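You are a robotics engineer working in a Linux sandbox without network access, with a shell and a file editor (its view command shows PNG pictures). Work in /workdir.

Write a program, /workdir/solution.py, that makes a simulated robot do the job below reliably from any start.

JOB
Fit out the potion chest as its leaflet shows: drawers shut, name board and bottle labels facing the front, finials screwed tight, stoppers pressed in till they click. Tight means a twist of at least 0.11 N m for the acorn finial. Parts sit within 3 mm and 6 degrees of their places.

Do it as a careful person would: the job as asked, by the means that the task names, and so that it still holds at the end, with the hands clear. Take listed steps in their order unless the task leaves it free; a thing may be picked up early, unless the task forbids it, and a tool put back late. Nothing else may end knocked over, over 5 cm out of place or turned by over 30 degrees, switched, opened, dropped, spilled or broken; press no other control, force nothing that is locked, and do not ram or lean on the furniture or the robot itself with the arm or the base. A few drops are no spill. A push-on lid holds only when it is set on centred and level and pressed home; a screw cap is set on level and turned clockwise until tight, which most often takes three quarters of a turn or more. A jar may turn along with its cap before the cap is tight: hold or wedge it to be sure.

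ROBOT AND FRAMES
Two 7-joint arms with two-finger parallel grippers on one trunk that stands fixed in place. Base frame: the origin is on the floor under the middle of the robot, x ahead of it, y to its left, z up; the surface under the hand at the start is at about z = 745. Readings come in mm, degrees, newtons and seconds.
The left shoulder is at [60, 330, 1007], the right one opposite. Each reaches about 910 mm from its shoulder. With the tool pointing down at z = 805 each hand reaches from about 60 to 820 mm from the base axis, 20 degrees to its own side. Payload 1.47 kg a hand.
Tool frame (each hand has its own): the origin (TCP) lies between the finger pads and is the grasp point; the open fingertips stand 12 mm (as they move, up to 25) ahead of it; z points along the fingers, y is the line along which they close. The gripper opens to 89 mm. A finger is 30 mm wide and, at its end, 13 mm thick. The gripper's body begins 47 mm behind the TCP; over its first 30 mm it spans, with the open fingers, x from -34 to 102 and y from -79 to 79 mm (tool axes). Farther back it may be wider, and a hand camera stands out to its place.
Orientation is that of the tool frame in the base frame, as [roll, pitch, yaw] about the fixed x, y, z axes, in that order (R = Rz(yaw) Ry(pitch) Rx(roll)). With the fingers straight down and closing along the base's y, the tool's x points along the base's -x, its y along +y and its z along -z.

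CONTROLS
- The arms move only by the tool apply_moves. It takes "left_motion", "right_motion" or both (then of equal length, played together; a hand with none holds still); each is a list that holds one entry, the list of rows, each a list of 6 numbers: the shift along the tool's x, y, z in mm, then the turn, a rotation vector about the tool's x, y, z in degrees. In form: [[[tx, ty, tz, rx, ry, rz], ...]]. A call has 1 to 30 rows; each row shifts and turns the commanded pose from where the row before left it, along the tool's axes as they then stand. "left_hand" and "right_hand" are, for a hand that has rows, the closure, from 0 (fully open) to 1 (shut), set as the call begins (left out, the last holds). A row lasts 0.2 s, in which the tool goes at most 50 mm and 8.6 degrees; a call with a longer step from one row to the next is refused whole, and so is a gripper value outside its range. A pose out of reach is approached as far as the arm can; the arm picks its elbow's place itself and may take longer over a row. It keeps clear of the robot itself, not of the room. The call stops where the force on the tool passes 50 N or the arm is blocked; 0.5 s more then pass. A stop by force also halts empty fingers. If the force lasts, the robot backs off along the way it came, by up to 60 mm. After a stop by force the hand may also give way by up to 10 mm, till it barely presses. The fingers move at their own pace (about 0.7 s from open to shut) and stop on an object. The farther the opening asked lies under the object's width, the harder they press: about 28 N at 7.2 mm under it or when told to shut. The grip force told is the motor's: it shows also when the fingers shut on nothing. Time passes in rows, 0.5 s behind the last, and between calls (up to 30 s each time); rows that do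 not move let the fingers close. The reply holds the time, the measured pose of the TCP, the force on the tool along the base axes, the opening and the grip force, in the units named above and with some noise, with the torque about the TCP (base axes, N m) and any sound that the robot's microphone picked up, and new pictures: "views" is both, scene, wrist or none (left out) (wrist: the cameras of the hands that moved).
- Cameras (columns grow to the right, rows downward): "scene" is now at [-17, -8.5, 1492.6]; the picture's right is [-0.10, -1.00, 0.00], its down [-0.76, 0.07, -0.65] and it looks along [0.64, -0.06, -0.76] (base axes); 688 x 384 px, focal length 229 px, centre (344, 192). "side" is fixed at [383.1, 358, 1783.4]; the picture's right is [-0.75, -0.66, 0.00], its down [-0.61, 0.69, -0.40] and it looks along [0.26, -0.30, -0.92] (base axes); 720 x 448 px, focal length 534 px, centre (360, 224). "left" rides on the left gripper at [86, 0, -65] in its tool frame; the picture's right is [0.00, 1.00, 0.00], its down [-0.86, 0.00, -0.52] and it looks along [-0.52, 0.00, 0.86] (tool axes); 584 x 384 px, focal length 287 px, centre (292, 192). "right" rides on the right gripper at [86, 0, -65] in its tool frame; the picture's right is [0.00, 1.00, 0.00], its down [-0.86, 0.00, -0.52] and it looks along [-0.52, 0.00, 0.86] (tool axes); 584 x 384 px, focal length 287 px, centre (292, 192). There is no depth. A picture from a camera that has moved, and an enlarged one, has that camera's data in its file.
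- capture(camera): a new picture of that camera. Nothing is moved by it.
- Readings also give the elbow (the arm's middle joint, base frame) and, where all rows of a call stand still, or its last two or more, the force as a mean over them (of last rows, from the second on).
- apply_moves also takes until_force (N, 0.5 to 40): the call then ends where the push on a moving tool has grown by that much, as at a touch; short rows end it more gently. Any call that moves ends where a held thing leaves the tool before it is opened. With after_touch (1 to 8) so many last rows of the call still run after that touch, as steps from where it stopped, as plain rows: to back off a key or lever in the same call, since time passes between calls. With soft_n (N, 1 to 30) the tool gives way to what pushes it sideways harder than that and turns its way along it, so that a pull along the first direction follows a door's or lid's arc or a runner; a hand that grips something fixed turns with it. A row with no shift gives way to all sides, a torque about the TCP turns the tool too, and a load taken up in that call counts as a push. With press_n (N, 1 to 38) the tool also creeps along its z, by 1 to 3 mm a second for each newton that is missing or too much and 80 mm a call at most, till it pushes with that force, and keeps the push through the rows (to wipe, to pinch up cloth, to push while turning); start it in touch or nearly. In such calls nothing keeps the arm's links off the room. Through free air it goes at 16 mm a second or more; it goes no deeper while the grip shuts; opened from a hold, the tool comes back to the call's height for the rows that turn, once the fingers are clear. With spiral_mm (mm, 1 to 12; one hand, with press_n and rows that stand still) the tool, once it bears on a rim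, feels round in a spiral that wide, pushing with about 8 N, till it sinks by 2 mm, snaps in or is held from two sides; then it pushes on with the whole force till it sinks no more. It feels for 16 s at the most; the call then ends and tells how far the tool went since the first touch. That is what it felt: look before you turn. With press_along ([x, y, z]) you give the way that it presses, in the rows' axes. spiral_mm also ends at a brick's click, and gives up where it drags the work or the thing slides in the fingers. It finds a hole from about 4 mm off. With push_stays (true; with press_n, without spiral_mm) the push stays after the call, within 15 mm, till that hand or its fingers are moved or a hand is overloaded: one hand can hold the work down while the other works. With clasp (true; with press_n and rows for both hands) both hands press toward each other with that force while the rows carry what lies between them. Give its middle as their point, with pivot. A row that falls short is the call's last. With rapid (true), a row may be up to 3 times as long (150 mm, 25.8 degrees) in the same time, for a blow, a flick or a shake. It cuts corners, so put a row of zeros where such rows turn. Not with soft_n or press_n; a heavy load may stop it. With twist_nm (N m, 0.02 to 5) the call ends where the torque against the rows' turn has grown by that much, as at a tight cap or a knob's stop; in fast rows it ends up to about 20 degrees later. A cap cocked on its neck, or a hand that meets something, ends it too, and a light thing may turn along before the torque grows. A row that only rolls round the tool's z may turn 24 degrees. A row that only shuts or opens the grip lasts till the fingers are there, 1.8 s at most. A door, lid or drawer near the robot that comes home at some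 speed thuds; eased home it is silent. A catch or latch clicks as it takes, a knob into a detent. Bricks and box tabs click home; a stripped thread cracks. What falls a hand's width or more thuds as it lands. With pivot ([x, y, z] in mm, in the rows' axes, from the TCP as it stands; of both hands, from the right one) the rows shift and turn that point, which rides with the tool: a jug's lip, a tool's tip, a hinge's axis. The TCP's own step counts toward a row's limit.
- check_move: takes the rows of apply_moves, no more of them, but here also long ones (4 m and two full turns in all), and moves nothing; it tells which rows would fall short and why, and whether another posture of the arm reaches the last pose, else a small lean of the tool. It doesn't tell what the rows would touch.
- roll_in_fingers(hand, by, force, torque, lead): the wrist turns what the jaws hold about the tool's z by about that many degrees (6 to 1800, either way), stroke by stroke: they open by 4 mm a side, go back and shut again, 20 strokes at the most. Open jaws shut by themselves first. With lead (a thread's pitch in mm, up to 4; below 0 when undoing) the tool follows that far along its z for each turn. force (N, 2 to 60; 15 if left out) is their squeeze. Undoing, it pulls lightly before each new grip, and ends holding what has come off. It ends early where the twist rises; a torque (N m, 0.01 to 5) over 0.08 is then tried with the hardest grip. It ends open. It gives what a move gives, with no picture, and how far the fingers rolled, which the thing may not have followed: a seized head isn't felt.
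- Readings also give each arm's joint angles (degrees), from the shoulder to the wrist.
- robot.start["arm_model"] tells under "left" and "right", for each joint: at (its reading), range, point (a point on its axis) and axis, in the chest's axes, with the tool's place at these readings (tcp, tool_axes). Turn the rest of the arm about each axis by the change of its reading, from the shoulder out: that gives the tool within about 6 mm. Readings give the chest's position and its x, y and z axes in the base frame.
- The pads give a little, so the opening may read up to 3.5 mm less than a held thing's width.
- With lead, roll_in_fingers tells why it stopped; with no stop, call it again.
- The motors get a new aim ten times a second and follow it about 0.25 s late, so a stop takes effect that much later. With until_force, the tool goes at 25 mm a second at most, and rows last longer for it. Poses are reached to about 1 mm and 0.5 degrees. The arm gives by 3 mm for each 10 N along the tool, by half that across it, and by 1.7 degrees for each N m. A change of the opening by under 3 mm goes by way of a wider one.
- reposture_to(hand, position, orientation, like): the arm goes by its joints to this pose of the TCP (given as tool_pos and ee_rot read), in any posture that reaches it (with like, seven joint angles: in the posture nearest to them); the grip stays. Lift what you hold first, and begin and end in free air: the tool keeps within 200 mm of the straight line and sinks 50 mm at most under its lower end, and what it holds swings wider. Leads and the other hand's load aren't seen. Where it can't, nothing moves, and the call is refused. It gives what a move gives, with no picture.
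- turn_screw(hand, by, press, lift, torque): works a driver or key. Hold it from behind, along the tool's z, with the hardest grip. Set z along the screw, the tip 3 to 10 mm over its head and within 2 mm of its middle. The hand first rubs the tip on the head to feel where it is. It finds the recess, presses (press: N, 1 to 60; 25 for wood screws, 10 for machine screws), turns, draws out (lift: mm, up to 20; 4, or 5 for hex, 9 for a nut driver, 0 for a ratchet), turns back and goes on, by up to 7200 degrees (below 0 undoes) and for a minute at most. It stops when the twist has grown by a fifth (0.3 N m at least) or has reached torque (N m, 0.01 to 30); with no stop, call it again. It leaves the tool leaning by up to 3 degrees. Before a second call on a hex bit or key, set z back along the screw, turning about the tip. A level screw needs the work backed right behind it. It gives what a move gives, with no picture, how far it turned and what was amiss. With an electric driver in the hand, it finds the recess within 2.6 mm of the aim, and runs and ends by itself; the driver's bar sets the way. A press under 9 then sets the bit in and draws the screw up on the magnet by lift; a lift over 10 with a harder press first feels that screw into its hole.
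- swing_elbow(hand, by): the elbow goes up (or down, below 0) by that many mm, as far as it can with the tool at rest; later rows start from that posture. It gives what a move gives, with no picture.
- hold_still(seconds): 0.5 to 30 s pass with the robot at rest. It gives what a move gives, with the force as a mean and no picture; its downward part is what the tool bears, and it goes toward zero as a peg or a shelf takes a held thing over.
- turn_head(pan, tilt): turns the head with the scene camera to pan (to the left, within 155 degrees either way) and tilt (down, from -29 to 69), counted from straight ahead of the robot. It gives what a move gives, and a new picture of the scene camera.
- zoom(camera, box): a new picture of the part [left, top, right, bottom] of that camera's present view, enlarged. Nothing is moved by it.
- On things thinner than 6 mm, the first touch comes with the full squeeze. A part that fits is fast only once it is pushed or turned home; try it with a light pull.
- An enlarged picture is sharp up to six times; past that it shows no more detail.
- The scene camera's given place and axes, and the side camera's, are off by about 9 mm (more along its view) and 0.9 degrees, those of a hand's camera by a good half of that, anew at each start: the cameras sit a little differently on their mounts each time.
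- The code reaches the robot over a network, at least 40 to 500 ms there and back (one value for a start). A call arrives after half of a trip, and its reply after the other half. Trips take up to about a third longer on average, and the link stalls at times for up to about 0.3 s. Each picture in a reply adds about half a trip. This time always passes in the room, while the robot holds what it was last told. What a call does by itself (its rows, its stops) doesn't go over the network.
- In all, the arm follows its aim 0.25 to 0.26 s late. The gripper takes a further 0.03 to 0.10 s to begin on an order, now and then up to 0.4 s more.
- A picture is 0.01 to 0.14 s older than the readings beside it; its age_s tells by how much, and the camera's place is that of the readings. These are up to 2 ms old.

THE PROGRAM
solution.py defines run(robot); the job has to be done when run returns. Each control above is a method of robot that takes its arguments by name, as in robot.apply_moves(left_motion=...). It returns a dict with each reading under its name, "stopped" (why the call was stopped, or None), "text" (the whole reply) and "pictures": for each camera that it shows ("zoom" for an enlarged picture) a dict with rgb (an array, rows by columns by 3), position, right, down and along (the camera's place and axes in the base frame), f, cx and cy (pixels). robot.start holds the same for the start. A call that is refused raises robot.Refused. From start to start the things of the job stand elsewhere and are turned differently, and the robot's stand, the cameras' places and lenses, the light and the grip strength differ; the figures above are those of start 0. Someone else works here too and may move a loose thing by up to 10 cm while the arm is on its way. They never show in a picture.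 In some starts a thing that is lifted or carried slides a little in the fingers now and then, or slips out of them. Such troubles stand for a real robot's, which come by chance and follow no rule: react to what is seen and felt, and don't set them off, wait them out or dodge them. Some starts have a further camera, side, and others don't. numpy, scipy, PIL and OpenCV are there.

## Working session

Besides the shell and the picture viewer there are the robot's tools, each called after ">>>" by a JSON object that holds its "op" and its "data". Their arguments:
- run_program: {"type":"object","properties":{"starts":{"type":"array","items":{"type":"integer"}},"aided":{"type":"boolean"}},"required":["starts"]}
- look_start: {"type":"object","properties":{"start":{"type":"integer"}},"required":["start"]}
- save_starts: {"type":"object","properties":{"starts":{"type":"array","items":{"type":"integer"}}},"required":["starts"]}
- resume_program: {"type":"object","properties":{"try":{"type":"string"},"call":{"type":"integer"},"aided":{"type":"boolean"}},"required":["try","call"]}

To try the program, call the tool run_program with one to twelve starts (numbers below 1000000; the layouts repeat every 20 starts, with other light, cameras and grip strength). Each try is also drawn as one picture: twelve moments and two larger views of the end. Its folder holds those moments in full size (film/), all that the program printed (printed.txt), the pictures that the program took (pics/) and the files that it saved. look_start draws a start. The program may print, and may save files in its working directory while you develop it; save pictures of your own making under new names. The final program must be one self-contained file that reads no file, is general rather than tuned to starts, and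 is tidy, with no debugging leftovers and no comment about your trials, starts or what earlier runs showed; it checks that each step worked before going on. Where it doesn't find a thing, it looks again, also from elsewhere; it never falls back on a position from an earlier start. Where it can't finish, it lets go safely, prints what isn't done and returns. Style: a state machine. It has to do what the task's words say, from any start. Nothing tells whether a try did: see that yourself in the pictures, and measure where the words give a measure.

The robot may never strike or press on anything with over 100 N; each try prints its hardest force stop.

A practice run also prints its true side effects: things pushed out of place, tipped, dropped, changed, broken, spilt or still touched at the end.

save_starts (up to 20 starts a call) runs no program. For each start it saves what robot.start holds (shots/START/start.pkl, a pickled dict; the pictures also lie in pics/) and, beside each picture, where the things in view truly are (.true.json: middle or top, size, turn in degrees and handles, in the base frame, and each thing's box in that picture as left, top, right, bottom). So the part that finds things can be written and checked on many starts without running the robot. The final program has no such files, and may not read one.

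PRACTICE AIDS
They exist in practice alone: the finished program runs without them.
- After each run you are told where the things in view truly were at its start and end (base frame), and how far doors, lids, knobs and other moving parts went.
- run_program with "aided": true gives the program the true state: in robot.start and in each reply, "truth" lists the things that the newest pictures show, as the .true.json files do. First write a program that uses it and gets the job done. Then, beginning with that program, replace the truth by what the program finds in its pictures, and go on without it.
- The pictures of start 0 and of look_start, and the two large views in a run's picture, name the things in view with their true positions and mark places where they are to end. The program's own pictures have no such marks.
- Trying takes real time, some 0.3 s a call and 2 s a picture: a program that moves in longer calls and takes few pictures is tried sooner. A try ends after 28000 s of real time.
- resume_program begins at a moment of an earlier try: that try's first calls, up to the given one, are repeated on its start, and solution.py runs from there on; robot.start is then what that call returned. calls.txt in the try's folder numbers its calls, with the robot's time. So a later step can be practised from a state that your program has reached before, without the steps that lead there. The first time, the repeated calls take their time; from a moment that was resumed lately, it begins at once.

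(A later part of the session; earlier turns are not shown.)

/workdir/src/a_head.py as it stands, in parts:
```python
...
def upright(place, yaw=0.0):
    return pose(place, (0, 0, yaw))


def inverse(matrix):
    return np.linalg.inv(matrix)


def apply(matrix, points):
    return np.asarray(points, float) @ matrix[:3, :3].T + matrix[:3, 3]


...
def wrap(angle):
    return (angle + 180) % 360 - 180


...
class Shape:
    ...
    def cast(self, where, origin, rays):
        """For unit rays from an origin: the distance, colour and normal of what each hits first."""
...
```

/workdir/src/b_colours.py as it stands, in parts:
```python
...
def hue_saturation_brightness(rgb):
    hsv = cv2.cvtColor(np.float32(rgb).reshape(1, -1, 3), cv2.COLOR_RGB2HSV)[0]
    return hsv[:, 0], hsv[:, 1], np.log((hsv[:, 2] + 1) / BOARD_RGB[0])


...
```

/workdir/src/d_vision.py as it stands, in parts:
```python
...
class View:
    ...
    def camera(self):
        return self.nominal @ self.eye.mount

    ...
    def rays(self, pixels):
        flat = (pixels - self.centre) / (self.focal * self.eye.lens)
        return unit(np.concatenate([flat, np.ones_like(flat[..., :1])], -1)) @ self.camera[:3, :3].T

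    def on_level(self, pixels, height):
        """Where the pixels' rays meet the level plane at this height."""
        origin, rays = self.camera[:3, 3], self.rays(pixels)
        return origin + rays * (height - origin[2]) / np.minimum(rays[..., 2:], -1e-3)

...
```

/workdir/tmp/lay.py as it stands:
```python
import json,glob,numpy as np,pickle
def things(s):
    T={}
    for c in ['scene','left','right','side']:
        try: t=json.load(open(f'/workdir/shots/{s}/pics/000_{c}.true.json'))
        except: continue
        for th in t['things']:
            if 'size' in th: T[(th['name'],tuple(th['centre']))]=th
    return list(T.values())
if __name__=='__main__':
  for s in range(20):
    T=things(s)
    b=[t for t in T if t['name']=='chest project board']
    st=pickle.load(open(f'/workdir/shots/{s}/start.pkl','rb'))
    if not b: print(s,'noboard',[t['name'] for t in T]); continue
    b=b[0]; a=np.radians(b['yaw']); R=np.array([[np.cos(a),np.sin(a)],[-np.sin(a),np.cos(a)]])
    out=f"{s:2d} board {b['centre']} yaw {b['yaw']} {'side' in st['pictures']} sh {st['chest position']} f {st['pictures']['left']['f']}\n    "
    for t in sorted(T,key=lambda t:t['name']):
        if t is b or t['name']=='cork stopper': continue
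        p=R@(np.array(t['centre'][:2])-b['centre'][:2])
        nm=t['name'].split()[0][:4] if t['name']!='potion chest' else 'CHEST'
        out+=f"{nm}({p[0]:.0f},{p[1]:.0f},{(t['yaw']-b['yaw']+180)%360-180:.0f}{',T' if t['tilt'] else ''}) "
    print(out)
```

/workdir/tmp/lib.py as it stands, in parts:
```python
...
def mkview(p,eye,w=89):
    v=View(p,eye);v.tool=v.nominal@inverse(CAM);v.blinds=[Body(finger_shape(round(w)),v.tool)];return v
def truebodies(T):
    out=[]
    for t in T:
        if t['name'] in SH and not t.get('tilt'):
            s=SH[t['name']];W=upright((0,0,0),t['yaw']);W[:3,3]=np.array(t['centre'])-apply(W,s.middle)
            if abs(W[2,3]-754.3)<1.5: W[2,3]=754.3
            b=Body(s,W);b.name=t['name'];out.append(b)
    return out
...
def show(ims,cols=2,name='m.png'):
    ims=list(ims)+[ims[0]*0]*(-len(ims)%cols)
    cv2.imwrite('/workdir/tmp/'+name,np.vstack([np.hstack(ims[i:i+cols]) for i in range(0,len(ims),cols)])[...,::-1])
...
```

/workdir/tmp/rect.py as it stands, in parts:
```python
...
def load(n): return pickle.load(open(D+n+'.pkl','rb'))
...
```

```bash
cd /workdir; cat tmp/arm.py; cat solution.py | tail -150
```

```text
import numpy as np, pickle, time
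from scipy.spatial.transform import Rotation
from PIL import Image
np.set_printoptions(precision=2,suppress=True,linewidth=200)
def turn(v): return Rotation.from_rotvec(v,degrees=True).as_matrix()
def rotvec(R): return Rotation.from_matrix(R).as_rotvec(degrees=True)
def Rz(a): return turn([0,0,a])
def wrap(a): return (a+180)%360-180
def down(yaw): return Rz(yaw)@np.diag([1.,-1,-1])     # tool x (camera side) points to yaw
def tip(w): return 12+np.sqrt(55**2-(w/2-9)**2)-42.04
MODEL={'left': {'at': [62.42, -32.15, -24.11, 119.78, -12.54, 90.05, -138.33], 'range': [[-175.0, 175.0], [-116.0, 118.0], [-175.0, 175.0], [-3.0, 181.0], [-175.0, 175.0], [-95.0, 178.0], [-175.0, 175.0]], 'point': [[60.0, 330.0, 0.0], [60.0, 330.0, 0.0], [-12.2, 468.2, 248.1], [25.6, 442.2, 273.6], [292.7, 227.2, 349.6], [292.7, 227.2, 349.6], [349.5, 176.6, 252.6]], 'axis': [[0.0, 0.0, -1.0], [0.8864, 0.463, 0.0], [0.2464, -0.4717, -0.8467], [0.6489, 0.7292, -0.2174], [-0.7472, 0.6646, -0.001], [0.6646, 0.7472, -0.0003], [0.0, 0.0004, 1.0]], 'slides': [False, False, False, False, False, False, False], 'tcp': [349.5, 176.6, 102.8], 'tool_axes': [[-1.0, -0.0003, 0.0], [-0.0003, 1.0, -0.0004], [0.0, -0.0004, -1.0]]}, 'right': {'at': [58.59, -21.21, -19.81, 113.42, -7.06, 86.66, -139.57], 'range': [[-175.0, 175.0], [-116.0, 118.0], [-175.0, 175.0], [-3.0, 181.0], [-175.0, 175.0], [-95.0, 178.0], [-175.0, 175.0]], 'point': [[60.0, -330.0, 0.0], [60.0, -330.0, 0.0], [4.8, -420.5, 273.1], [43.9, -390.5, 291.0], [313.7, -173.0, 347.9], [313.7, -173.0, 347.9], [371.6, -123.7, 250.9]], 'axis': [[0.0, 0.0, 1.0], [-0.8535, 0.5211, 0.0], [-0.1886, -0.3088, 0.9322], [-0.6384, 0.7599, 0.1226], [0.7597, 0.6476, -0.0582], [-0.6487, 0.761, -0.0001], [0.0001, -0.0001, -1.0]], 'slides': [False, False, False, False, False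, False, False], 'tcp': [371.6, -123.7, 101.1], 'tool_axes': [[-1.0, -0.0004, -0.0001], [-0.0004, 1.0, -0.0001], [0.0001, -0.0001, -1.0]]}}
class Arm:
    def __init__(s,robot,side):
        s.robot=robot;s.side=side;s.read(robot.start);s.aim=(s.pos,s.rot)
        s.model=robot.start.get('arm_model',MODEL)[side] if 'MODEL' in globals() else robot.start['arm_model'][side]
        s.base=np.array(robot.start['chest position']);s.shoulder=s.base+s.model['point'][0];s.sg=1 if side=='right' else -1
    def read(s,r):
        s.r=r;k=s.side
        s.pos=np.array(r[k+'_tool_pos']);s.rot=Rotation.from_euler('xyz',r[k+'_ee_rot'],degrees=True).as_matrix()
        s.q=np.array(r[k+'_joint angles']);s.w=r[k+'_grip_width'];s.F=np.array(r[k+'_wrist_force']);s.T=np.array(r[k+'_wrist_torque'])
        return r
    def fk(s,q):
        R=np.eye(3);t=np.zeros(3);A=[];P=[];m=s.model
        for a,p,d in zip(np.array(m['axis']),np.array(m['point']),q-np.array(m['at'])):
            A.append(R@a);P.append(R@p+t);Q=turn(a*d);t=t+R@(p-Q@p);R=R@Q
        p=R@m['tcp']+t;A=np.array(A)
        return p+s.base,R@np.array(m['tool_axes']).T,np.vstack([np.cross(A,p-np.array(P)).T*np.pi/180,A.T])
    def ik(s,p,R,j3=0):
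        d=p-s.shoulder;q=np.array([s.sg*np.degrees(np.arctan2(d[1],d[0])),10,j3,100,0,70,0.]);f=[0,1,3,4,5,6]
        q[6]=s.sg*rotvec(s.fk(q)[1].T@R)[2]
        for i in range(60):
            a,B,J=s.fk(q);e=np.r_[p-a,rotvec(R@B.T)]
            if np.abs(e).max()<.05: q[6]=wrap(q[6]);return q
            dq=np.linalg.solve(J[:,f].T@J[:,f]+.002*np.eye(6),J[:,f].T@e);q[f]+=dq*min(1,20/np.abs(dq).max())
    def log(s,tag):
        extra={k:v for k,v in s.r.items() if not any(k.startswith(x) for x in('left','right','chest','head','text','pictures','truth','stopped','time'))}
        print(f"{s.r['time']:6.1f} {tag}: {s.pos} F{s.F} T{s.T} w{s.w}",s.r['stopped'] or '',[l for l in s.r['text'].split('\n') if not l.startswith(('left_','right_','chest ','head ','time:','left joints','right joints'))] or '')
    def goto(s,p,R):
        p=np.array(p,float);q=s.ik(p,R)
        s.read(s.robot.reposture_to(hand=s.side,position=p.tolist(),orientation=Rotation.from_matrix(R).as_euler('xyz',degrees=True).tolist(),like=q.tolist()))
        s.aim=(p,R);s.log('goto');print('      like',q,'got',s.q)
    def move(s,p=None,R=None,w=None,step=30,ang=8,tail=0,tag='move',**kw):
        p0,R0=s.aim;p=p0 if p is None else np.array(p,float);R=R0 if R is None else R;rv=rotvec(R0.T@R)
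        n=max(1,int(np.ceil(max(np.linalg.norm(p-p0)/step,np.linalg.norm(rv)/ang))))
        rows=[np.r_[(R0@turn(rv*i/n)).T@(p-p0)/n,rv/n].tolist() for i in range(n)]+[[0]*6]*tail
        if w is not None: kw[s.side+'_hand']=float(np.clip(1-w/88.9,0,1))
        s.aim=(p,R)
        for i in range(0,len(rows),30):
            s.read(s.robot.apply_moves(**{s.side+'_motion':[rows[i:i+30]]},**kw))
            if s.r['stopped']: break
        if s.r['stopped'] or np.linalg.norm(s.pos-p)>5 or 'press_n' in kw or 'soft_n' in kw: s.aim=(s.pos,s.rot)
        if tag: s.log(tag)
        return s.r
    def by(s,d,**kw): return s.move(s.aim[0]+d,**kw)
    def fine(s,p,R=None,tol=.4,wt=(1,1,.5)):
        R=s.aim[1] if R is None else R
        s.move(p,R,tag=None)
        for i in range(15):
            e=p-s.pos
            if np.abs(e*wt).max()<tol: break
            s.move(s.aim[0]+.6*e,R,tag=None)
        s.log(f'fine{i}')
    def snap(s,name,cam=None,box=None):
        cam=cam or s.side
        r=s.robot.capture(camera=cam) if box is None else s.robot.zoom(camera=cam,box=box)
        pic=dict(r['pictures'][cam if box is None else 'zoom'],pos=s.pos,rot=s.rot,w=s.w,truth=r.get('truth'))
        pickle.dump(pic,open(name+'.pkl','wb'));Image.fromarray(pic['rgb']).save(name+'.png');return r
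def truth(robot,*names):
    T={}
    for c in('side','scene'):
        for t in robot.capture(camera=c)['truth']:
            if t not in T.setdefault(t['name'],[]) and all(t['centre']!=u['centre'] for u in T[t['name']]): T[t['name']].append(t)
    for n in names: print('   truth',n,[(t['centre'],t.get('yaw'),t.get('tilt')) for k in T if n in k for t in T[k]])
    return T
import numpy as np, pickle, time
from scipy.spatial.transform import Rotation
from PIL import Image
np.set_printoptions(precision=2,suppress=True,linewidth=200)
def turn(v): return Rotation.from_rotvec(v,degrees=True).as_matrix()
def rotvec(R): return Rotation.from_matrix(R).as_rotvec(degrees=True)
def Rz(a): return turn([0,0,a])
def wrap(a): return (a+180)%360-180
def down(yaw): return Rz(yaw)@np.diag([1.,-1,-1])     # tool x (camera side) points to yaw
def tip(w): return 12+np.sqrt(55**2-(w/2-9)**2)-42.04
MODEL={'left': {'at': [62.42, -32.15, -24.11, 119.78, -12.54, 90.05, -138.33], 'range': [[-175.0, 175.0], [-116.0, 118.0], [-175.0, 175.0], [-3.0, 181.0], [-175.0, 175.0], [-95.0, 178.0], [-175.0, 175.0]], 'point': [[60.0, 330.0, 0.0], [60.0, 330.0, 0.0], [-12.2, 468.2, 248.1], [25.6, 442.2, 273.6], [292.7, 227.2, 349.6], [292.7, 227.2, 349.6], [349.5, 176.6, 252.6]], 'axis': [[0.0, 0.0, -1.0], [0.8864, 0.463, 0.0], [0.2464, -0.4717, -0.8467], [0.6489, 0.7292, -0.2174], [-0.7472, 0.6646, -0.001], [0.6646, 0.7472, -0.0003], [0.0, 0.0004, 1.0]], 'slides': [False, False, False, False, False, False, False], 'tcp': [349.5, 176.6, 102.8], 'tool_axes': [[-1.0, -0.0003, 0.0], [-0.0003, 1.0, -0.0004], [0.0, -0.0004, -1.0]]}, 'right': {'at': [58.59, -21.21, -19.81, 113.42, -7.06, 86.66, -139.57], 'range': [[-175.0, 175.0], [-116.0, 118.0], [-175.0, 175.0], [-3.0, 181.0], [-175.0, 175.0], [-95.0, 178.0], [-175.0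, 175.0]], 'point': [[60.0, -330.0, 0.0], [60.0, -330.0, 0.0], [4.8, -420.5, 273.1], [43.9, -390.5, 291.0], [313.7, -173.0, 347.9], [313.7, -173.0, 347.9], [371.6, -123.7, 250.9]], 'axis': [[0.0, 0.0, 1.0], [-0.8535, 0.5211, 0.0], [-0.1886, -0.3088, 0.9322], [-0.6384, 0.7599, 0.1226], [0.7597, 0.6476, -0.0582], [-0.6487, 0.761, -0.0001], [0.0001, -0.0001, -1.0]], 'slides': [False, False, False, False, False, False, False], 'tcp': [371.6, -123.7, 101.1], 'tool_axes': [[-1.0, -0.0004, -0.0001], [-0.0004, 1.0, -0.0001], [0.0001, -0.0001, -1.0]]}}
class Arm:
    def __init__(s,robot,side):
        s.robot=robot;s.side=side;s.read(robot.start);s.aim=(s.pos,s.rot)
        s.model=robot.start.get('arm_model',MODEL)[side] if 'MODEL' in globals() else robot.start['arm_model'][side]
        s.base=np.array(robot.start['chest position']);s.shoulder=s.base+s.model['point'][0];s.sg=1 if side=='right' else -1
    def read(s,r):
        s.r=r;k=s.side
        s.pos=np.array(r[k+'_tool_pos']);s.rot=Rotation.from_euler('xyz',r[k+'_ee_rot'],degrees=True).as_matrix()
        s.q=np.array(r[k+'_joint angles']);s.w=r[k+'_grip_width'];s.F=np.array(r[k+'_wrist_force']);s.T=np.array(r[k+'_wrist_torque'])
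        return r
    def fk(s,q):
        R=np.eye(3);t=np.zeros(3);A=[];P=[];m=s.model
        for a,p,d in zip(np.array(m['axis']),np.array(m['point']),q-np.array(m['at'])):
            A.append(R@a);P.append(R@p+t);Q=turn(a*d);t=t+R@(p-Q@p);R=R@Q
        p=R@m['tcp']+t;A=np.array(A)
        return p+s.base,R@np.array(m['tool_axes']).T,np.vstack([np.cross(A,p-np.array(P)).T*np.pi/180,A.T])
    def ik(s,p,R,j3=0):
        d=p-s.shoulder;q=np.array([s.sg*np.degrees(np.arctan2(d[1],d[0])),10,j3,100,0,70,0.]);f=[0,1,3,4,5,6]
        q[6]=s.sg*rotvec(s.fk(q)[1].T@R)[2]
        for i in range(60):
            a,B,J=s.fk(q);e=np.r_[p-a,rotvec(R@B.T)]
            if np.abs(e).max()<.05: q[6]=wrap(q[6]);return q
            dq=np.linalg.solve(J[:,f].T@J[:,f]+.002*np.eye(6),J[:,f].T@e);q[f]+=dq*min(1,20/np.abs(dq).max())
    def log(s,tag):
        extra={k:v for k,v in s.r.items() if not any(k.startswith(x) for x in('left','right','chest','head','text','pictures','truth','stopped','time'))}
        print(f"{s.r['time']:6.1f} {tag}: {s.pos} F{s.F} T{s.T} w{s.w}",s.r['stopped'] or '',[l for l in s.r['text'].split('\n') if not l.startswith(('left_','right_','chest ','head ','time:','left joints','right joints'))] or '')
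    def goto(s,p,R):
        p=np.array(p,float);q=s.ik(p,R)
        s.read(s.robot.reposture_to(hand=s.side,position=p.tolist(),orientation=Rotation.from_matrix(R).as_euler('xyz',degrees=True).tolist(),like=q.tolist()))
        s.aim=(p,R);s.log('goto');print('      like',q,'got',s.q)
    def move(s,p=None,R=None,w=None,step=30,ang=8,tail=0,tag='move',**kw):
        p0,R0=s.aim;p=p0 if p is None else np.array(p,float);R=R0 if R is None else R;rv=rotvec(R0.T@R)
        n=max(1,int(np.ceil(max(np.linalg.norm(p-p0)/step,np.linalg.norm(rv)/ang))))
        rows=[np.r_[(R0@turn(rv*i/n)).T@(p-p0)/n,rv/n].tolist() for i in range(n)]+[[0]*6]*tail
        if w is not None: kw[s.side+'_hand']=float(np.clip(1-w/88.9,0,1))
        s.aim=(p,R)
        for i in range(0,len(rows),30):
            s.read(s.robot.apply_moves(**{s.side+'_motion':[rows[i:i+30]]},**kw))
            if s.r['stopped']: break
        if s.r['stopped'] or np.linalg.norm(s.pos-p)>5 or 'press_n' in kw or 'soft_n' in kw: s.aim=(s.pos,s.rot)
        if tag: s.log(tag)
        return s.r
    def by(s,d,**kw): return s.move(s.aim[0]+d,**kw)
    def fine(s,p,R=None,tol=.4,wt=(1,1,.5)):
        R=s.aim[1] if R is None else R
        s.move(p,R,tag=None)
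        for i in range(15):
            e=p-s.pos
            if np.abs(e*wt).max()<tol: break
            s.move(s.aim[0]+.6*e,R,tag=None)
        s.log(f'fine{i}')
    def snap(s,name,cam=None,box=None):
        cam=cam or s.side
        r=s.robot.capture(camera=cam) if box is None else s.robot.zoom(camera=cam,box=box)
        pic=dict(r['pictures'][cam if box is None else 'zoom'],pos=s.pos,rot=s.rot,w=s.w,truth=r.get('truth'))
        pickle.dump(pic,open(name+'.pkl','wb'));Image.fromarray(pic['rgb']).save(name+'.png');return r
def truth(robot,*names):
    T={}
    for c in('side','scene'):
        for t in robot.capture(camera=c)['truth']:
            if t not in T.setdefault(t['name'],[]) and all(t['centre']!=u['centre'] for u in T[t['name']]): T[t['name']].append(t)
    for n in names: print('   truth',n,[(t['centre'],t.get('yaw'),t.get('tilt')) for k in T if n in k for t in T[k]])
    return T
Z=754.3
def run(robot):
    robot.start=robot.hold_still(seconds=0.5)
    L=Arm(robot,'left');A=Arm(robot,'right')
    T=truth(robot);c=T['potion chest'][0];C=np.array([*c['centre'][:2],Z]);yaw=c['yaw']
    ch=lambda v:C+Rz(yaw)@v
    for k,sx in enumerate((-1,1)):
        d=T['acorn finial'][k];D=np.array([*d['centre'][:2],Z]);g=np.array([0,0,31.]);G=D+g
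        A.goto([400,50,1030],down(150))
        A.goto(G+[0,0,110],down(150));A.move(w=40);A.snap('f0');A.move(G);A.move(w=0,tail=3);A.snap('f1')
        A.move([*G[:2],1030],tail=2);A.snap('f2')
        p=ch([97.5*sx,39,201+2]+g);A.move(p+[0,0,20],down(150));A.fine(p);A.snap('f3')
        for k in (4,4): A.by([0,0,-k],until_force=3,tail=2,step=2)
        A.snap('f4')
        for i in range(4):
            A.read(robot.roll_in_fingers(hand='right',by=720,force=15,torque=0.15,lead=1.25));A.log('roll');A.aim=(A.pos,A.rot)
            A.snap(f'f5{i}')
            truth(robot,'potion chest','finial')
            if 'twist' in A.r['text'] or 'tight' in A.r['text']: break
        A.move(w=40,tail=2);A.move([*A.pos[:2],1030])
    d=T['red potion bottle'][0];D=np.array([*d['centre'][:2],Z]);g=np.array([0,0,60.]);G=D+g
    A.goto([*G[:2],950],down(d['yaw']-90));A.move(w=50);A.snap('b0');A.move(G);A.move(w=0,tail=3);A.snap('b1')
    A.by([0,0,90],tail=2);A.snap('b2')
    A.goto([400,0,930],down(yaw-90))
    p=ch([75,-13.15,77+2]+g);A.move(p+[-40,0,30]);A.move(p+[0,0,20]);A.fine(p);A.snap('b3')
    for k in (4,4,5,4): A.by([0,0,-k],until_force=3,tail=2,step=2)
    A.move(w=45,tail=2);A.by([0,0,60]);A.snap('b4')
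    T2=truth(robot,'potion chest','red')
    d=T['cork stopper'][1];D=np.array([*d['centre'][:2],Z+2.5]);g=np.array([0,0,36.]);G=D+g
    A.goto(G+[0,0,100],down(yaw-90));A.move(w=40);A.snap('c0');A.move(G);A.move(w=0,tail=3);A.snap('c1')
    A.by([0,0,140],tail=2);A.snap('c2');A.snap('c2z',box=[219,190,365,286])
    p=ch([75,-13.15,64+70+2]+g);A.move(p+[0,0,10]);A.fine(p);A.snap('c3')
    for k in range(9): A.by([0,0,-2],until_force=25,tail=2,step=1)
    A.snap('c4');A.move(w=40,tail=2);A.by([0,0,40]);A.snap('c5')
    T2=truth(robot,'potion chest','red','cork')
```

View /workdir/start0/pics/000_side.png

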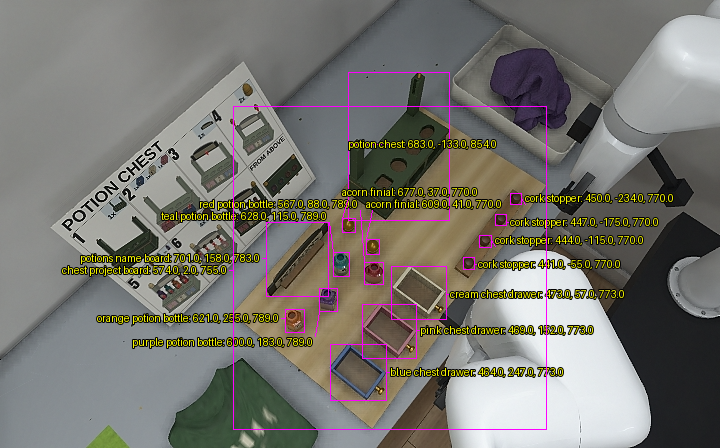

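View /workdir/start0/pics/000_right.png

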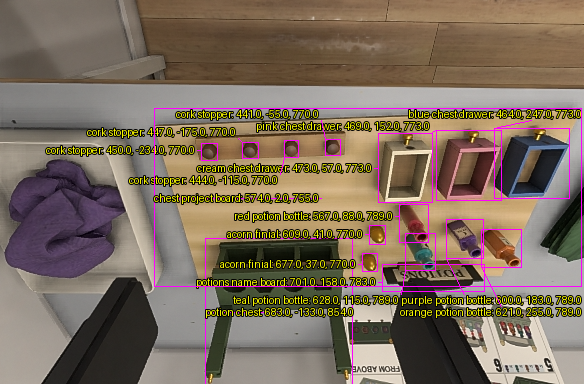

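```bash
cd /workdir; python tmp/lay.py; cat runs/009_start8/printed.txt | cut -c1-250 | tail -90
```

```text
 0 board [574.0, 2.0, 755.0] yaw -87.0 True sh [-0.1, -0.0, 1007.1] f 287.1
    acor(-37,37,-163) acor(-30,105,-180) blue(-250,-97,0) crea(-60,-98,0) oran(-250,60,-15) pink(-155,-97,0) CHEST(141,102,0) poti(-149,135,0) purp(-179,35,25) red(-86,-2,121) teal(-110,60,-30) 
1 noboard ['potion chest', 'pink chest drawer', 'cream chest drawer', 'blue chest drawer', 'potions name board', 'purple potion bottle', 'teal potion bottle', 'orange potion bottle', 'red potion bottle', 'acorn finial', 'acorn finial', 'cork stopper', 'cork stopper', 'cork stopper', 'cork stopper']
 2 board [399.0, -65.0, 755.0] yaw -90.0 True sh [0.0, -0.1, 1007.1] f 287.1
    acor(-30,30,-180) acor(-31,105,-180) blue(-250,-97,0) crea(-60,-97,0) oran(-250,60,-15) pink(-155,-97,0) CHEST(148,118,-154) poti(-151,135,0) purp(-188,43,75) red(-100,-5,20) teal(-110,60,-30) 
 3 board [467.0, -144.0, 755.0] yaw -88.0 True sh [0.1, -0.2, 1007.2] f 287.1
    acor(-18,43,15) acor(-29,106,-180) blue(-250,-95,0) crea(-60,-97,0) oran(-250,62,-15) pink(-155,-96,0) CHEST(141,102,0) poti(-149,136,0) purp(-167,34,-118) red(-100,-4,20) teal(-110,61,-30) 
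 4 board [460.0, -65.0, 755.0] yaw -89.0 True sh [0.1, -0.0, 1006.9] f 287.1
    acor(-30,30,-180) acor(-37,92,10) blue(-251,-96,0) crea(-61,-97,0) oran(-250,61,-15) pink(-156,-96,0) CHEST(141,102,0) poti(-150,136,0) purp(-180,36,25) red(-113,-2,118) teal(-110,60,-30) 
 5 board [458.0, -42.0, 755.0] yaw -88.0 True sh [-0.0, 0.0, 1007.0] f 287.1
    acor(-30,30,-180) acor(-29,105,-180) blue(-250,-96,0) crea(-59,-97,0) oran(-249,61,-15) pink(-154,-97,0) CHEST(141,103,0) poti(-149,135,0) purp(-187,55,-42) red(-99,-5,20) teal(-110,61,-30) 
 6 board [467.0, 10.0, 755.0] yaw -90.0 True sh [-0.0, -0.1, 1007.1] f 287.1
    acor(-30,30,-180) acor(-25,93,85) blue(-250,-97,0) crea(-60,-97,0) oran(-250,60,-15) pink(-155,-97,0) CHEST(149,113,95) poti(-150,135,0) purp(-165,28,158) red(-100,-5,20) teal(-110,60,-30) 
 7 board [470.0, -116.0, 755.0] yaw -92.0 True sh [0.0, 0.0, 1006.9] f 287.1
    acor(-38,40,-142) acor(-30,105,-180) blue(-236,-84,16) crea(-46,-96,-164) oran(-250,60,-15) pink(-155,-97,0) CHEST(118,105,-105) poti(-150,136,0) purp(-180,36,25) red(-100,-4,20) teal(-110,60,-30) 
 8 board [417.0, 60.0, 755.0] yaw -90.0 True sh [-0.0, -0.1, 1006.9] f 287.1
    acor(-30,30,-180) acor(-22,92,-130) blue(-250,-98,0) crea(-60,-98,0) oran(-250,60,-15) pink(-155,-98,0) CHEST(140,103,0) poti(-150,135,0) purp(-180,35,25) red(-112,-11,140) teal(-110,60,-30) 
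 9 board [461.0, -59.0, 755.0] yaw -88.0 True sh [-0.0, -0.0, 1007.1] f 287.1
    acor(-16,43,-75) acor(-29,105,-180) blue(-250,-95,0) crea(-60,-97,0) oran(-250,62,-15) pink(-155,-97,0) CHEST(141,102,0) poti(-149,136,0) purp(-180,36,25) red(-119,-6,-153) teal(-110,61,-30) 
10 board [576.0, 51.0, 755.0] yaw -92.0 True sh [-0.2, 0.0, 1006.8] f 287.1
    acor(-30,29,-180) acor(-31,104,-180) blue(-249,-100,0) crea(-59,-98,0) oran(-264,71,35) pink(-154,-99,0) CHEST(139,104,0) poti(-151,134,0) purp(-180,33,25) red(-100,-6,20) teal(-110,59,-30) 
11 noboard ['potion chest', 'pink chest drawer', 'cream chest drawer', 'blue chest drawer', 'potions name board', 'purple potion bottle', 'teal potion bottle', 'orange potion bottle', 'red potion bottle', 'acorn finial', 'acorn finial', 'cork stopper', 'cork stopper', 'cork stopper', 'cork stopper']
12 board [510.0, -92.0, 755.0] yaw -90.0 True sh [-0.0, 0.1, 1007.1] f 287.1
    acor(-30,30,-180) acor(-14,114,137) blue(-249,-99,0) crea(-59,-98,0) oran(-250,59,-15) pink(-154,-99,0) CHEST(140,103,0) poti(-150,134,0) purp(-180,34,25) red(-100,-6,20) teal(-126,74,-165) 
13 board [467.0, -104.0, 755.0] yaw -88.0 True sh [0.1, -0.1, 1006.8] f 287.1
    acor(-15,26,63) acor(-29,105,-180) blue(-251,-96,0) crea(-60,-97,0) oran(-250,62,-15) pink(-155,-97,0) CHEST(141,102,0) poti(-149,136,0) purp(-195,45,68) red(-100,-5,20) teal(-110,61,-30) 
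14 noboard ['potion chest', 'pink chest drawer', 'cream chest drawer', 'blue chest drawer', 'potions name board', 'purple potion bottle', 'teal potion bottle', 'orange potion bottle', 'red potion bottle', 'acorn finial', 'acorn finial', 'cork stopper', 'cork stopper', 'cork stopper', 'cork stopper', 'chest leaflet']
15 board [520.0, -62.0, 755.0] yaw -91.0 True sh [-0.0, 0.1, 1006.9] f 287.1
    acor(-30,30,-180) acor(-30,105,-180) blue(-266,-71,-93) crea(-59,-97,0) oran(-250,60,-15) pink(-154,-98,0) CHEST(140,103,0) poti(-149,135,0) purp(-180,35,25) red(-100,-5,20) teal(-110,60,-30) 
16 board [422.0, -15.0, 755.0] yaw -90.0 True sh [0.1, 0.0, 1007.0] f 287.1
    acor(-13,32,-118) acor(-30,105,-180) blue(-249,-98,0) crea(-59,-97,0) oran(-250,60,-15) pink(-154,-98,0) CHEST(140,104,0) poti(-150,135,0) purp(-180,35,25) red(-100,-5,20) teal(-110,60,-30) 
17 board [413.0, 49.0, 755.0] yaw -89.0 True sh [-0.1, -0.1, 1007.1] f 287.1
    acor(-24,46,-120) acor(-29,106,-180) blue(-251,-95,0) crea(-61,-97,0) oran(-233,73,-147) pink(-156,-96,0) CHEST(141,103,0) poti(-149,137,0) purp(-179,37,25) red(-100,-4,20) teal(-129,67,68) 
18 board [525.0, 43.0, 755.0] yaw -91.0 True sh [-0.1, -0.0, 1006.9] f 287.1
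    acor(-15,50,-56) acor(-21,119,177) blue(-249,-100,0) crea(-59,-98,0) oran(-251,58,-15) pink(-154,-99,0) CHEST(120,99,-108) poti(-151,133,0) purp(-181,33,25) red(-100,-6,20) teal(-111,59,-30) 
19 noboard ['potion chest', 'pink chest drawer', 'cream chest drawer', 'blue chest drawer', 'potions name board', 'purple potion bottle', 'teal potion bottle', 'orange potion bottle', 'red potion bottle', 'acorn finial', 'acorn finial', 'cork stopper', 'cork stopper', 'cork stopper', 'cork stopper', 'chest leaflet']
  89.0 goto: [ 401.    49.3 1029.8] F[ 0.2 -0.7  0.3] T[0.   0.02 0.03] w88.8  
      like [  48.18    6.07    0.     99.29    0.     74.64 -101.81] got [  44.6    6.1    3.7   99.3   -0.5   74.6 -101.6]
  90.8 goto: [447.3  89.6 895.7] F[0.3 0.5 0.3] T[0.01 0.03 0.02] w88.8  
      like [  47.34   23.04    0.     98.64    0.     58.31 -102.65] got [  43.6   23.1    4.3   98.6   -2.1   58.4 -101.4]
  92.0 move: [447.3  89.6 895.8] F[ 0.2 -0.3  0.1] T[-0.03 -0.02 -0.01] w39.8  
  93.7 move: [446.7  89.8 785.9] F[-0.2  0.5  0.2] T[ 0.01 -0.02  0.01] w39.8  
  95.5 move: [446.7  89.9 785.9] F[ 0.5 -0.2  0.1] T[0.02 0.02 0.03] w23.9  
  98.4 move: [ 446.4   89.7 1031.5] F[ 0.4 -0.1 -1. ] T[ 0.02 -0.02  0.01] w23.9  
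 100.3 move: [ 559.3   16.2 1008.5] F[ 1.  -0.8 -0.1] T[0.05 0.02 0.01] w23.9  
 102.0 fine1: [558.7  17.5 988.7] F[ 1.   0.  -0.4] T[0. 0. 0.] w23.9  
 104.3 move: [558.7  18.  985.4] F[-2.1  1.   1.5] T[0.01 0.   0.  ] w23.9  
 105.5 move: [557.9  18.1 981.9] F[-1.8 -0.3  1. ] T[-0.01 -0.02  0.03] w23.9 stopped in row 3 (right hand): the force on the tool changed by as much as was asked; the commanded pose now lies on the row's line, as far along as the tool got ["stopped 
 145.9 roll: [558.2  18.  979.9] F[ 0.6 -0.6 -0.3] T[ 0.01  0.03 -0.03] w37.3  ['fingers rolled: 720.0', 'strokes: 5']
   truth potion chest [([520.0, -80.0, 854.0], -90.0, 0)]
   truth finial [([559.0, 18.0, 965.0], 83.0, 0), ([509.0, 82.0, 770.0], 140.0, 0)]
 196.2 roll: [560.   18.4 978.5] F[-0.4 -0.2 -0.5] T[ 0.05 -0.02  0.  ] w37.3  ['fingers rolled: 720.0', 'strokes: 6']
   truth potion chest [([521.0, -79.0, 854.0], -90.0, 0)]
   truth finial [([560.0, 18.0, 963.0], 82.0, 0), ([509.0, 82.0, 770.0], 140.0, 0)]
 253.9 roll: [560.4  19.1 977.3] F[-0.3 -0.2 -0.7] T[-0.02 -0.01 -0.01] w37.3 the twist at the wrist rose to the torque asked for ['fingers rolled: 695.0', 'strokes: 7', 'stopped: the twist at the wrist rose to the torque asked for']
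   truth potion chest [([522.0, -79.0, 854.0], -90.0, 0)]
   truth finial [([560.0, 18.0, 961.0], 88.0, 0), ([509.0, 82.0, 770.0], 140.0, 0)]
 255.4 move: [560.4  19.1 977.3] F[ 0.3  0.4 -0.1] T[ 0.01  0.03 -0.04] w40.3  
 256.5 move: [ 560.3   19.1 1029.8] F[-0.3 -1.  -0.5] T[-0.01  0.    0.  ] w40.3  
 259.6 goto: [ 399.7   49.5 1029.7] F[-0.7  0.4 -0.8] T[ 0.    0.03 -0.02] w40.3  
      like [  48.18    6.07    0.     99.29    0.     74.64 -101.81] got [  39.7    6.     9.    99.5   -1.1   74.5 -100.9]
 260.8 goto: [509.8  82.2 895.5] F[ 0.2 -0.1  0. ] T[-0.01  0.02  0.  ] w40.3  
      like [  42.54   30.55    0.     87.14    0.     62.3  -107.45] got [  41.9   30.8    0.8   86.7   -0.3   62.6 -107.6]
 261.6 move: [509.5  81.6 894.7] F[ 0.  -0.7 -0.4] T[0.   0.01 0.03] w40.3  
 263.1 move: [509.6  82.2 785.5] F[-0.4  0.4  0. ] T[ 0.    0.01 -0.05] w40.3  
 264.7 move: [509.2  81.8 785.1] F[-0.5  0.2 -0.6] T[-0.02  0.    0.  ] w25.5  
 267.7 move: [ 508.7   81.5 1029.4] F[ 0.9  0.5 -0.8] T[ 0.   -0.02 -0.04] w25.5  
 270.2 move: [ 559.5 -177.9 1008.9] F[-0.9  1.1 -0.6] T[-0.06 -0.01 -0.01] w25.5  
 272.5 fine2: [ 559.4 -177.4  988.4] F[-1.   0.1 -0.3] T[ 0.02  0.01 -0.04] w25.5  
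 274.1 move: [ 558.9 -177.2  984.6] F[1.2 0.1 1.3] T[-0.01 -0.02 -0.02] w25.5  
 275.2 move: [ 559.4 -177.   981.3] F[ 2.3  0.5 -0.2] T[-0.01 -0.04  0.01] w25.5 stopped in row 3 (right hand): the force on the tool changed by as much as was asked; the commanded pose now lies on the row's line, as far along as the tool got ["stopp
 315.4 roll: [ 560.5 -177.4  979. ] F[0.1 0.9 0.5] T[0.   0.01 0.  ] w38.3  ['fingers rolled: 720.0', 'strokes: 5']
   truth potion chest [([522.0, -80.0, 854.0], -90.0, 0)]
   truth finial [([560.0, 18.0, 961.0], 88.0, 0), ([560.0, -177.0, 965.0], 136.0, 0)]
 364.8 roll: [ 560.5 -177.   976.6] F[-0.7  0.4 -0.5] T[ 0.   -0.01 -0.01] w38.3  ['fingers rolled: 720.0', 'strokes: 6']
   truth potion chest [([522.0, -80.0, 854.0], -90.0, 0)]
   truth finial [([559.0, 17.0, 961.0], 89.0, 0), ([561.0, -178.0, 963.0], 127.0, 0)]
 421.7 roll: [ 561.4 -176.6  974.4] F[ 0.1 -0.2 -0.2] T[ 0.05  0.02 -0.01] w37.4 the twist at the wrist rose to the torque asked for ['fingers rolled: 688.0', 'strokes: 7', 'stopped: the twist at the wrist rose to the torque asked for']
   truth potion chest [([522.0, -81.0, 854.0], -90.0, 0)]
   truth finial [([559.0, 17.0, 961.0], 89.0, 0), ([560.0, -178.0, 961.0], 143.0, 0)]
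 423.3 move: [ 561.3 -176.6  974.4] F[ 0.4  0.3 -0.5] T[-0.04 -0.01  0.  ] w40.5  
 424.4 move: [ 560.8 -176.2 1030.2] F[-0.1 -0.2  0.4] T[-0.03  0.   -0.01] w40.5  
 427.2 goto: [405.9 172.1 950.2] F[ 0.1 -0.5  0.2] T[-0.02 -0.03  0.01] w40.5  
      like [55.43 28.34  0.   81.47  0.   70.19 95.44] got [54.4 28.3  1.5 81.5 -1.  70.2 95.9]
 428.2 move: [405.8 171.9 950. ] F[-0.2  0.1  0.2] T[0.   0.02 0.02] w50.5  
 430.0 move: [406.1 172.3 815.3] F[-0.9  0.1  0.3] T[-0.03  0.02 -0.01] w50.5  
 431.7 move: [406.1 171.9 814.6] F[0.9 0.4 0.6] T[ 0.   -0.01  0.01] w36.2  
 433.5 move: [405.1 171.2 903.9] F[-0.6  0.  -0.1] T[0.02 0.   0.01] w36.2  
 439.0 goto: [400.5  -0.5 929.3] F[ 0.1 -0.9 -1. ] T[ 0.   -0.02  0.  ] w36.2  
      like [  44.15    3.01    0.    119.72    0.01   57.26 -135.84] got [  38.1    2.9    6.1  120.    -0.4   57.  -135.4]
 440.9 move: [ 465.6 -155.9  922.3] F[-0.1 -0.1 -0.7] T[ 0.   -0.02  0.01] w36.2  
 442.6 move: [ 506.  -155.3  913.2] F[ 0.6  0.9 -0.8] T[-0.03  0.03 -0.01] w36.2  
 444.1 fine1: [ 507.  -155.1  893.7] F[ 0.2 -0.1 -0.6] T[-0.01  0.01  0.  ] w36.2  
 445.4 move: [ 506.8 -154.6  891.1] F[-0.4  0.5 -0.2] T[-0.06 -0.03 -0.01] w36.2 stopped in row 3 (right hand): the force on the tool changed by as much as was asked; the commanded pose now lies on the row's line, as far along as the tool got ["stopp
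 446.6 move: [ 507.8 -154.5  890.6] F[0.3 0.4 0.1] T[-0.06  0.    0.03] w36.2 stopped in row 3 (right hand): the force on the tool changed by as much as was asked; the commanded pose now lies on the row's line, as far along as the tool got ["stopped 
 447.7 move: [ 507.8 -154.4  890.5] F[0.  0.3 1.5] T[-0.03  0.    0.02] w36.2 stopped in row 3 (right hand): the force on the tool changed by as much as was asked; the commanded pose now lies on the row's line, as far along as the tool got ["stopped 
 448.8 move: [ 507.7 -154.4  890.5] F[-0.5 -0.6  0.1] T[-0.04 -0.05  0.  ] w36.2 stopped in row 2 (right hand): the force on the tool changed by as much as was asked; the commanded pose now lies on the row's line, as far along as the tool got ["stopp
 450.1 move: [ 507.7 -154.4  890.5] F[-0.2 -0.7  0.6] T[ 0.   -0.01  0.  ] w44.8  
 451.1 move: [ 507.4 -155.5  949.5] F[-0.2  0.1 -0.2] T[ 0.03 -0.04 -0.01] w44.8  
   truth potion chest [([522.0, -81.0, 854.0], -90.0, 0)]
   truth red [([508.0, -155.0, 853.0], -91.0, 0)]
 453.5 goto: [282.6 -49.8 892.9] F[0.  0.1 0.4] T[0.02 0.   0.02] w44.8  
      like [  51.6   -15.82    0.    146.32    0.01   49.49 -128.39] got [  50.7  -15.9    0.8  146.4    0.2   49.3 -128.5]
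 454.5 move: [282.6 -49.8 892.9] F[ 0.  -0.1  0. ] T[0.01 0.01 0.01] w39.7  
 456.1 move: [282.6 -50.7 794. ] F[ 0.4 -0.5 -0.6] T[ 0.01 -0.03  0.02] w39.7  
 457.6 move: [282.5 -50.8 793.9] F[ 0.5 -0.6 -0.1] T[0.01 0.01 0.  ] w21.1  
 459.9 move: [282.3 -50.5 933.7] F[-0.2  0.4  0.2] T[0.   0.02 0.02] w21.1  
 462.7 move: [ 507.2 -154.7  936.2] F[0.7 0.4 0.6] T[-0.03 -0.03 -0.01] w21.1  
 463.6 fine0: [ 507.1 -154.7  926.5] F[-0.6  0.4 -0.2] T[ 0.03 -0.01  0.01] w21.1  
 465.2 move: [ 507.1 -155.7  925.4] F[ 1.2  0.9 -0.4] T[-0.01  0.02 -0.03] w21.1  
 466.6 move: [ 507.4 -155.6  922.7] F[-0.2 -0.5  0.4] T[ 0.   -0.02 -0.03] w21.1  
 467.9 move: [ 507.6 -155.4  920.7] F[ 0.6 -0.3  0.7] T[ 0.04 -0.04  0.02] w21.1  
 469.3 move: [ 508.  -155.5  918.8] F[-0.6  0.1 -0.1] T[0.   0.01 0.02] w21.1  
 470.6 move: [ 507.  -155.5  917. ] F[ 1.2 -0.2 -0.1] T[-0.01  0.   -0.04] w21.1  
 472.2 move: [ 507.7 -155.7  915.1] F[ 0.9 -0.7  0.5] T[-0.07 -0.05 -0.01] w21.1  ['heard: snap']
 473.5 move: [ 508.4 -155.1  914.6] F[ 0.1 -0.7  3.7] T[-0.07  0.07  0.01] w20.8  
 474.9 move: [ 508.6 -154.9  914.5] F[-0.6 -1.1  6.5] T[-0.07  0.03  0.  ] w20.8  
 476.2 move: [ 508.9 -154.5  914.7] F[-0.9 -1.8  9.5] T[-0.11  0.04  0.03] w20.8  
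 478.2 move: [ 508.7 -154.6  914.8] F[-0.3 -0.6 -0.2] T[ 0.   -0.02  0.02] w39.9  
 479.2 move: [ 507.8 -155.   948. ] F[-1.4  0.3  0.5] T[-0.03 -0.02 -0.01] w39.9  
   truth potion chest [([522.0, -81.0, 854.0], -90.0, 0)]
   truth red [([508.0, -155.0, 853.0], -91.0, 0)]
   truth cork [([282.0, 10.0, 770.0], 90.0, 0), ([508.0, -155.0, 892.0], 90.0, 0), ([282.0, -110.0, 770.0], 90.0, 0), ([282.0, -170.0, 770.0], 90.0, 0)]
```

```bash
cd /workdir/tmp; cat > t2.py <<'E'
from lib import *
from lay import things
E=pickle.load(open('eyes.pkl','rb'));ims=[]
D={}
names=list(COLOURS)
for s,c,mount,lens,gain in E:
    st=pickle.load(open(f'/workdir/shots/{s}/start.pkl','rb'))
    eye=Eye(mount,lens,gain);v=mkview(st['pictures'][c],eye);T=things(s);B=truebodies(T)
    if len(ims)<24 and c=='left': ims.append(cv2.resize(np.uint8(np.clip(v.image,0,255)),None,fx=.6,fy=.6,interpolation=cv2.INTER_AREA))
    H,W=v.image.shape[:2];pix=np.stack(np.meshgrid(np.arange(W)+.5,np.arange(H)+.5),-1).reshape(-1,2);rays=v.rays(pix);o=v.camera[:3,3]
    dep=np.full(len(rays),np.inf);lab=np.full(len(rays),-1)
    for k,b in enumerate(B+v.blinds):
        d,col,_=b.shape.cast(b.where,o,rays);m=d<dep;dep[m]=d[m];lab[m]=col[m]+100*k
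    P=v.on_level(pix,754.3);bd=[t for t in T if t['name']=='chest project board']
    if bd:
        L=apply(inverse(upright(bd[0]['centre'],bd[0]['yaw'])),P)
        on=(abs(L[:,0])<300)&(abs(L[:,1])<160)&~((L[:,0]>20)&(L[:,1]<-100))&~((abs(L[:,0]+150)<70)&(L[:,1]>110))
        lab[(lab<0)&on]=5000
        lab[(lab<0)&(L[:,0]>-200)&(L[:,0]<320)&(((L[:,1]>180)&(L[:,1]<205))|((L[:,0]>50)&(L[:,1]>180)&(L[:,1]<300)))]=5001
    lab=np.float32(lab.reshape(H,W));ok=(cv2.erode(lab,np.ones((3,3)))==cv2.dilate(lab,np.ones((3,3))))&(lab>=0)
    for l in np.unique(lab[ok]).astype(int):
        k=l//100;nm='' if k==50 else (B[k].name if k<len(B) else 'finger')
        px=v.image[ok&(lab==l)];px=px[np.random.permutation(len(px))[:400]]
        D.setdefault((names[l%100],nm),[]).append(px)
D={k:np.vstack(x) for k,x in D.items()};pickle.dump(D,open('pix.pkl','wb'));show(ims,4)
for k in sorted(D):
    h,s,b=hue_saturation_brightness(D[k]);h0=COLOURS[k[0]][0];h=h0+wrap(h-h0)
    print(k,len(h),*[np.percentile(x,[5,25,50,75,95]) for x in(h,s,b)])
E
time python t2.py
```

```text
('black', 'finger') 32000 [31.82 37.87 40.89 44.77 57.8 ] [0.09 0.15 0.17 0.21 0.28] [-2.13 -1.54 -1.28 -0.17  0.21]
('black', 'orange potion bottle') 2103 [15.29 19.75 21.48 22.64 23.8 ] [0.74 0.88 0.95 0.98 1.  ] [-1.15 -0.96 -0.8  -0.64 -0.45]
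('black', 'potions name board') 31184 [38.96 42.37 45.61 49.64 56.76] [0.18 0.3  0.37 0.43 0.56] [-1.66 -1.48 -1.36 -1.21 -0.92]
('black', 'purple potion bottle') 2897 [-86.79 -80.99 -78.26 -75.22 -65.43] [0.26 0.48 0.63 0.74 0.85] [-2.22 -1.82 -1.54 -1.3  -1.03]
('black', 'red potion bottle') 4027 [-3.32 -1.76 -0.42  0.99 10.35] [0.38 0.67 0.84 0.92 0.98] [-1.77 -1.35 -1.1  -0.92 -0.64]
('black', 'teal potion bottle') 2746 [164.68 169.75 171.74 173.24 175.3 ] [0.47 0.73 0.84 0.92 0.97] [-2.18 -1.65 -1.42 -1.22 -0.94]
('blue', 'blue chest drawer') 25649 [210.94 214.41 217.32 248.86 378.74] [0.05 0.13 0.25 0.33 0.4 ] [-1.85 -1.52 -1.17 -0.4  -0.18]
('board', '') 27200 [35.61 37.17 37.89 38.5  39.43] [0.42 0.44 0.46 0.48 0.49] [-0.34 -0.08  0.    0.06  0.14]
('cork', 'cork stopper') 49913 [23.25 24.2  24.95 25.84 27.7 ] [0.4  0.47 0.52 0.59 0.66] [-1.16 -0.87 -0.71 -0.57 -0.42]
('cream', 'cream chest drawer') 31600 [36.76 38.52 40.12 41.63 43.83] [0.27 0.29 0.35 0.45 0.51] [-0.91 -0.55 -0.28  0.12  0.27]
('cream', 'orange potion bottle') 1136 [35.07 36.98 38.4  39.82 42.26] [0.3  0.33 0.35 0.38 0.44] [-0.4  -0.19 -0.08  0.04  0.17]
('cream', 'potions name board') 31009 [34.59 38.01 39.28 40.32 42.47] [0.29 0.33 0.36 0.41 0.49] [-0.88 -0.53 -0.36 -0.17  0.03]
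('cream', 'purple potion bottle') 3606 [31.61 33.86 35.34 36.85 39.97] [0.31 0.36 0.4  0.43 0.47] [-0.48 -0.33 -0.22 -0.11  0.08]
('cream', 'red potion bottle') 2686 [34.54 36.59 38.03 39.31 41.31] [0.32 0.36 0.4  0.43 0.5 ] [-0.76 -0.44 -0.28 -0.15  0.01]
('cream', 'teal potion bottle') 1696 [35.55 37.57 38.79 40.01 43.34] [0.29 0.33 0.36 0.39 0.48] [-0.87 -0.43 -0.28 -0.15  0.02]
('gold', 'acorn finial') 36244 [34.64 35.72 36.92 38.75 41.19] [0.71 0.79 0.84 0.87 0.91] [-0.6  -0.42 -0.32 -0.16  0.19]
('gold', 'blue chest drawer') 2010 [34.48 36.84 38.85 40.4  42.95] [0.6  0.69 0.76 0.83 0.91] [-0.94 -0.53 -0.32 -0.02  0.22]
('gold', 'cream chest drawer') 3355 [36.05 37.93 39.51 40.76 43.67] [0.61 0.69 0.76 0.83 0.9 ] [-0.56 -0.36 -0.16  0.08  0.27]
('gold', 'pink chest drawer') 3253 [32.18 35.99 38.13 40.11 43.06] [0.63 0.7  0.76 0.84 0.92] [-0.63 -0.41 -0.21  0.05  0.26]
('gold', 'potion chest') 2178 [38.09 39.15 39.83 40.53 42.79] [0.59 0.66 0.71 0.76 0.82] [-0.56 -0.28 -0.14 -0.03  0.11]
('green', 'potion chest') 32000 [61.58 75.44 79.11 81.14 84.41] [0.33 0.36 0.38 0.41 0.5 ] [-1.72 -1.12 -0.87 -0.78 -0.7 ]
('grey', '') 26851 [42.52 45.55 48.19 51.95 60.02] [0.07 0.08 0.09 0.1  0.13] [-0.33 -0.21 -0.16 -0.11 -0.01]
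('orange', 'orange potion bottle') 27584 [22.82 24.02 24.87 26.03 28.37] [0.63 0.72 0.76 0.79 0.84] [-0.61 -0.41 -0.27 -0.08  0.12]
('pink', 'pink chest drawer') 30400 [360.6  362.72 365.06 370.09 374.6 ] [0.35 0.37 0.44 0.54 0.61] [-1.13 -0.76 -0.39  0.05  0.17]
('purple', 'purple potion bottle') 28708 [288.38 302.15 331.28 368.79 386.32] [0.25 0.3  0.33 0.38 0.45] [-1.1  -0.89 -0.71 -0.54 -0.32]
('red', 'red potion bottle') 29648 [360.53 365.16 370.87 377.2  384.19] [0.52 0.6  0.65 0.68 0.72] [-0.81 -0.57 -0.39 -0.22 -0.05]
('teal', 'teal potion bottle') 28938 [ 52.66  83.54 140.69 162.26 169.35] [0.23 0.29 0.35 0.44 0.56] [-1.15 -0.91 -0.71 -0.51 -0.31]
('wood', 'blue chest drawer') 19713 [31.81 33.43 34.25 35.03 36.35] [0.32 0.38 0.4  0.45 0.51] [-1.08 -0.79 -0.64 -0.5  -0.35]
('wood', 'cork stopper') 30 [31.18 31.55 32.08 32.41 32.81] [0.58 0.59 0.6  0.61 0.63] [-0.62 -0.47 -0.39 -0.36 -0.32]
('wood', 'cream chest drawer') 30371 [32.29 33.17 33.85 34.6  35.92] [0.43 0.46 0.5  0.53 0.58] [-0.94 -0.75 -0.64 -0.54 -0.4 ]
('wood', 'pink chest drawer') 28416 [23.4  28.12 29.77 31.   32.44] [0.4  0.44 0.49 0.52 0.58] [-1.01 -0.75 -0.62 -0.5  -0.35]
('wood', 'potion chest') 31233 [31.58 33.18 36.38 61.79 79.22] [0.43 0.49 0.52 0.55 0.63] [-2.1  -1.69 -1.07 -0.8  -0.58]
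real	0m45.514s
user	1m21.820s
sys	0m3.430s
```

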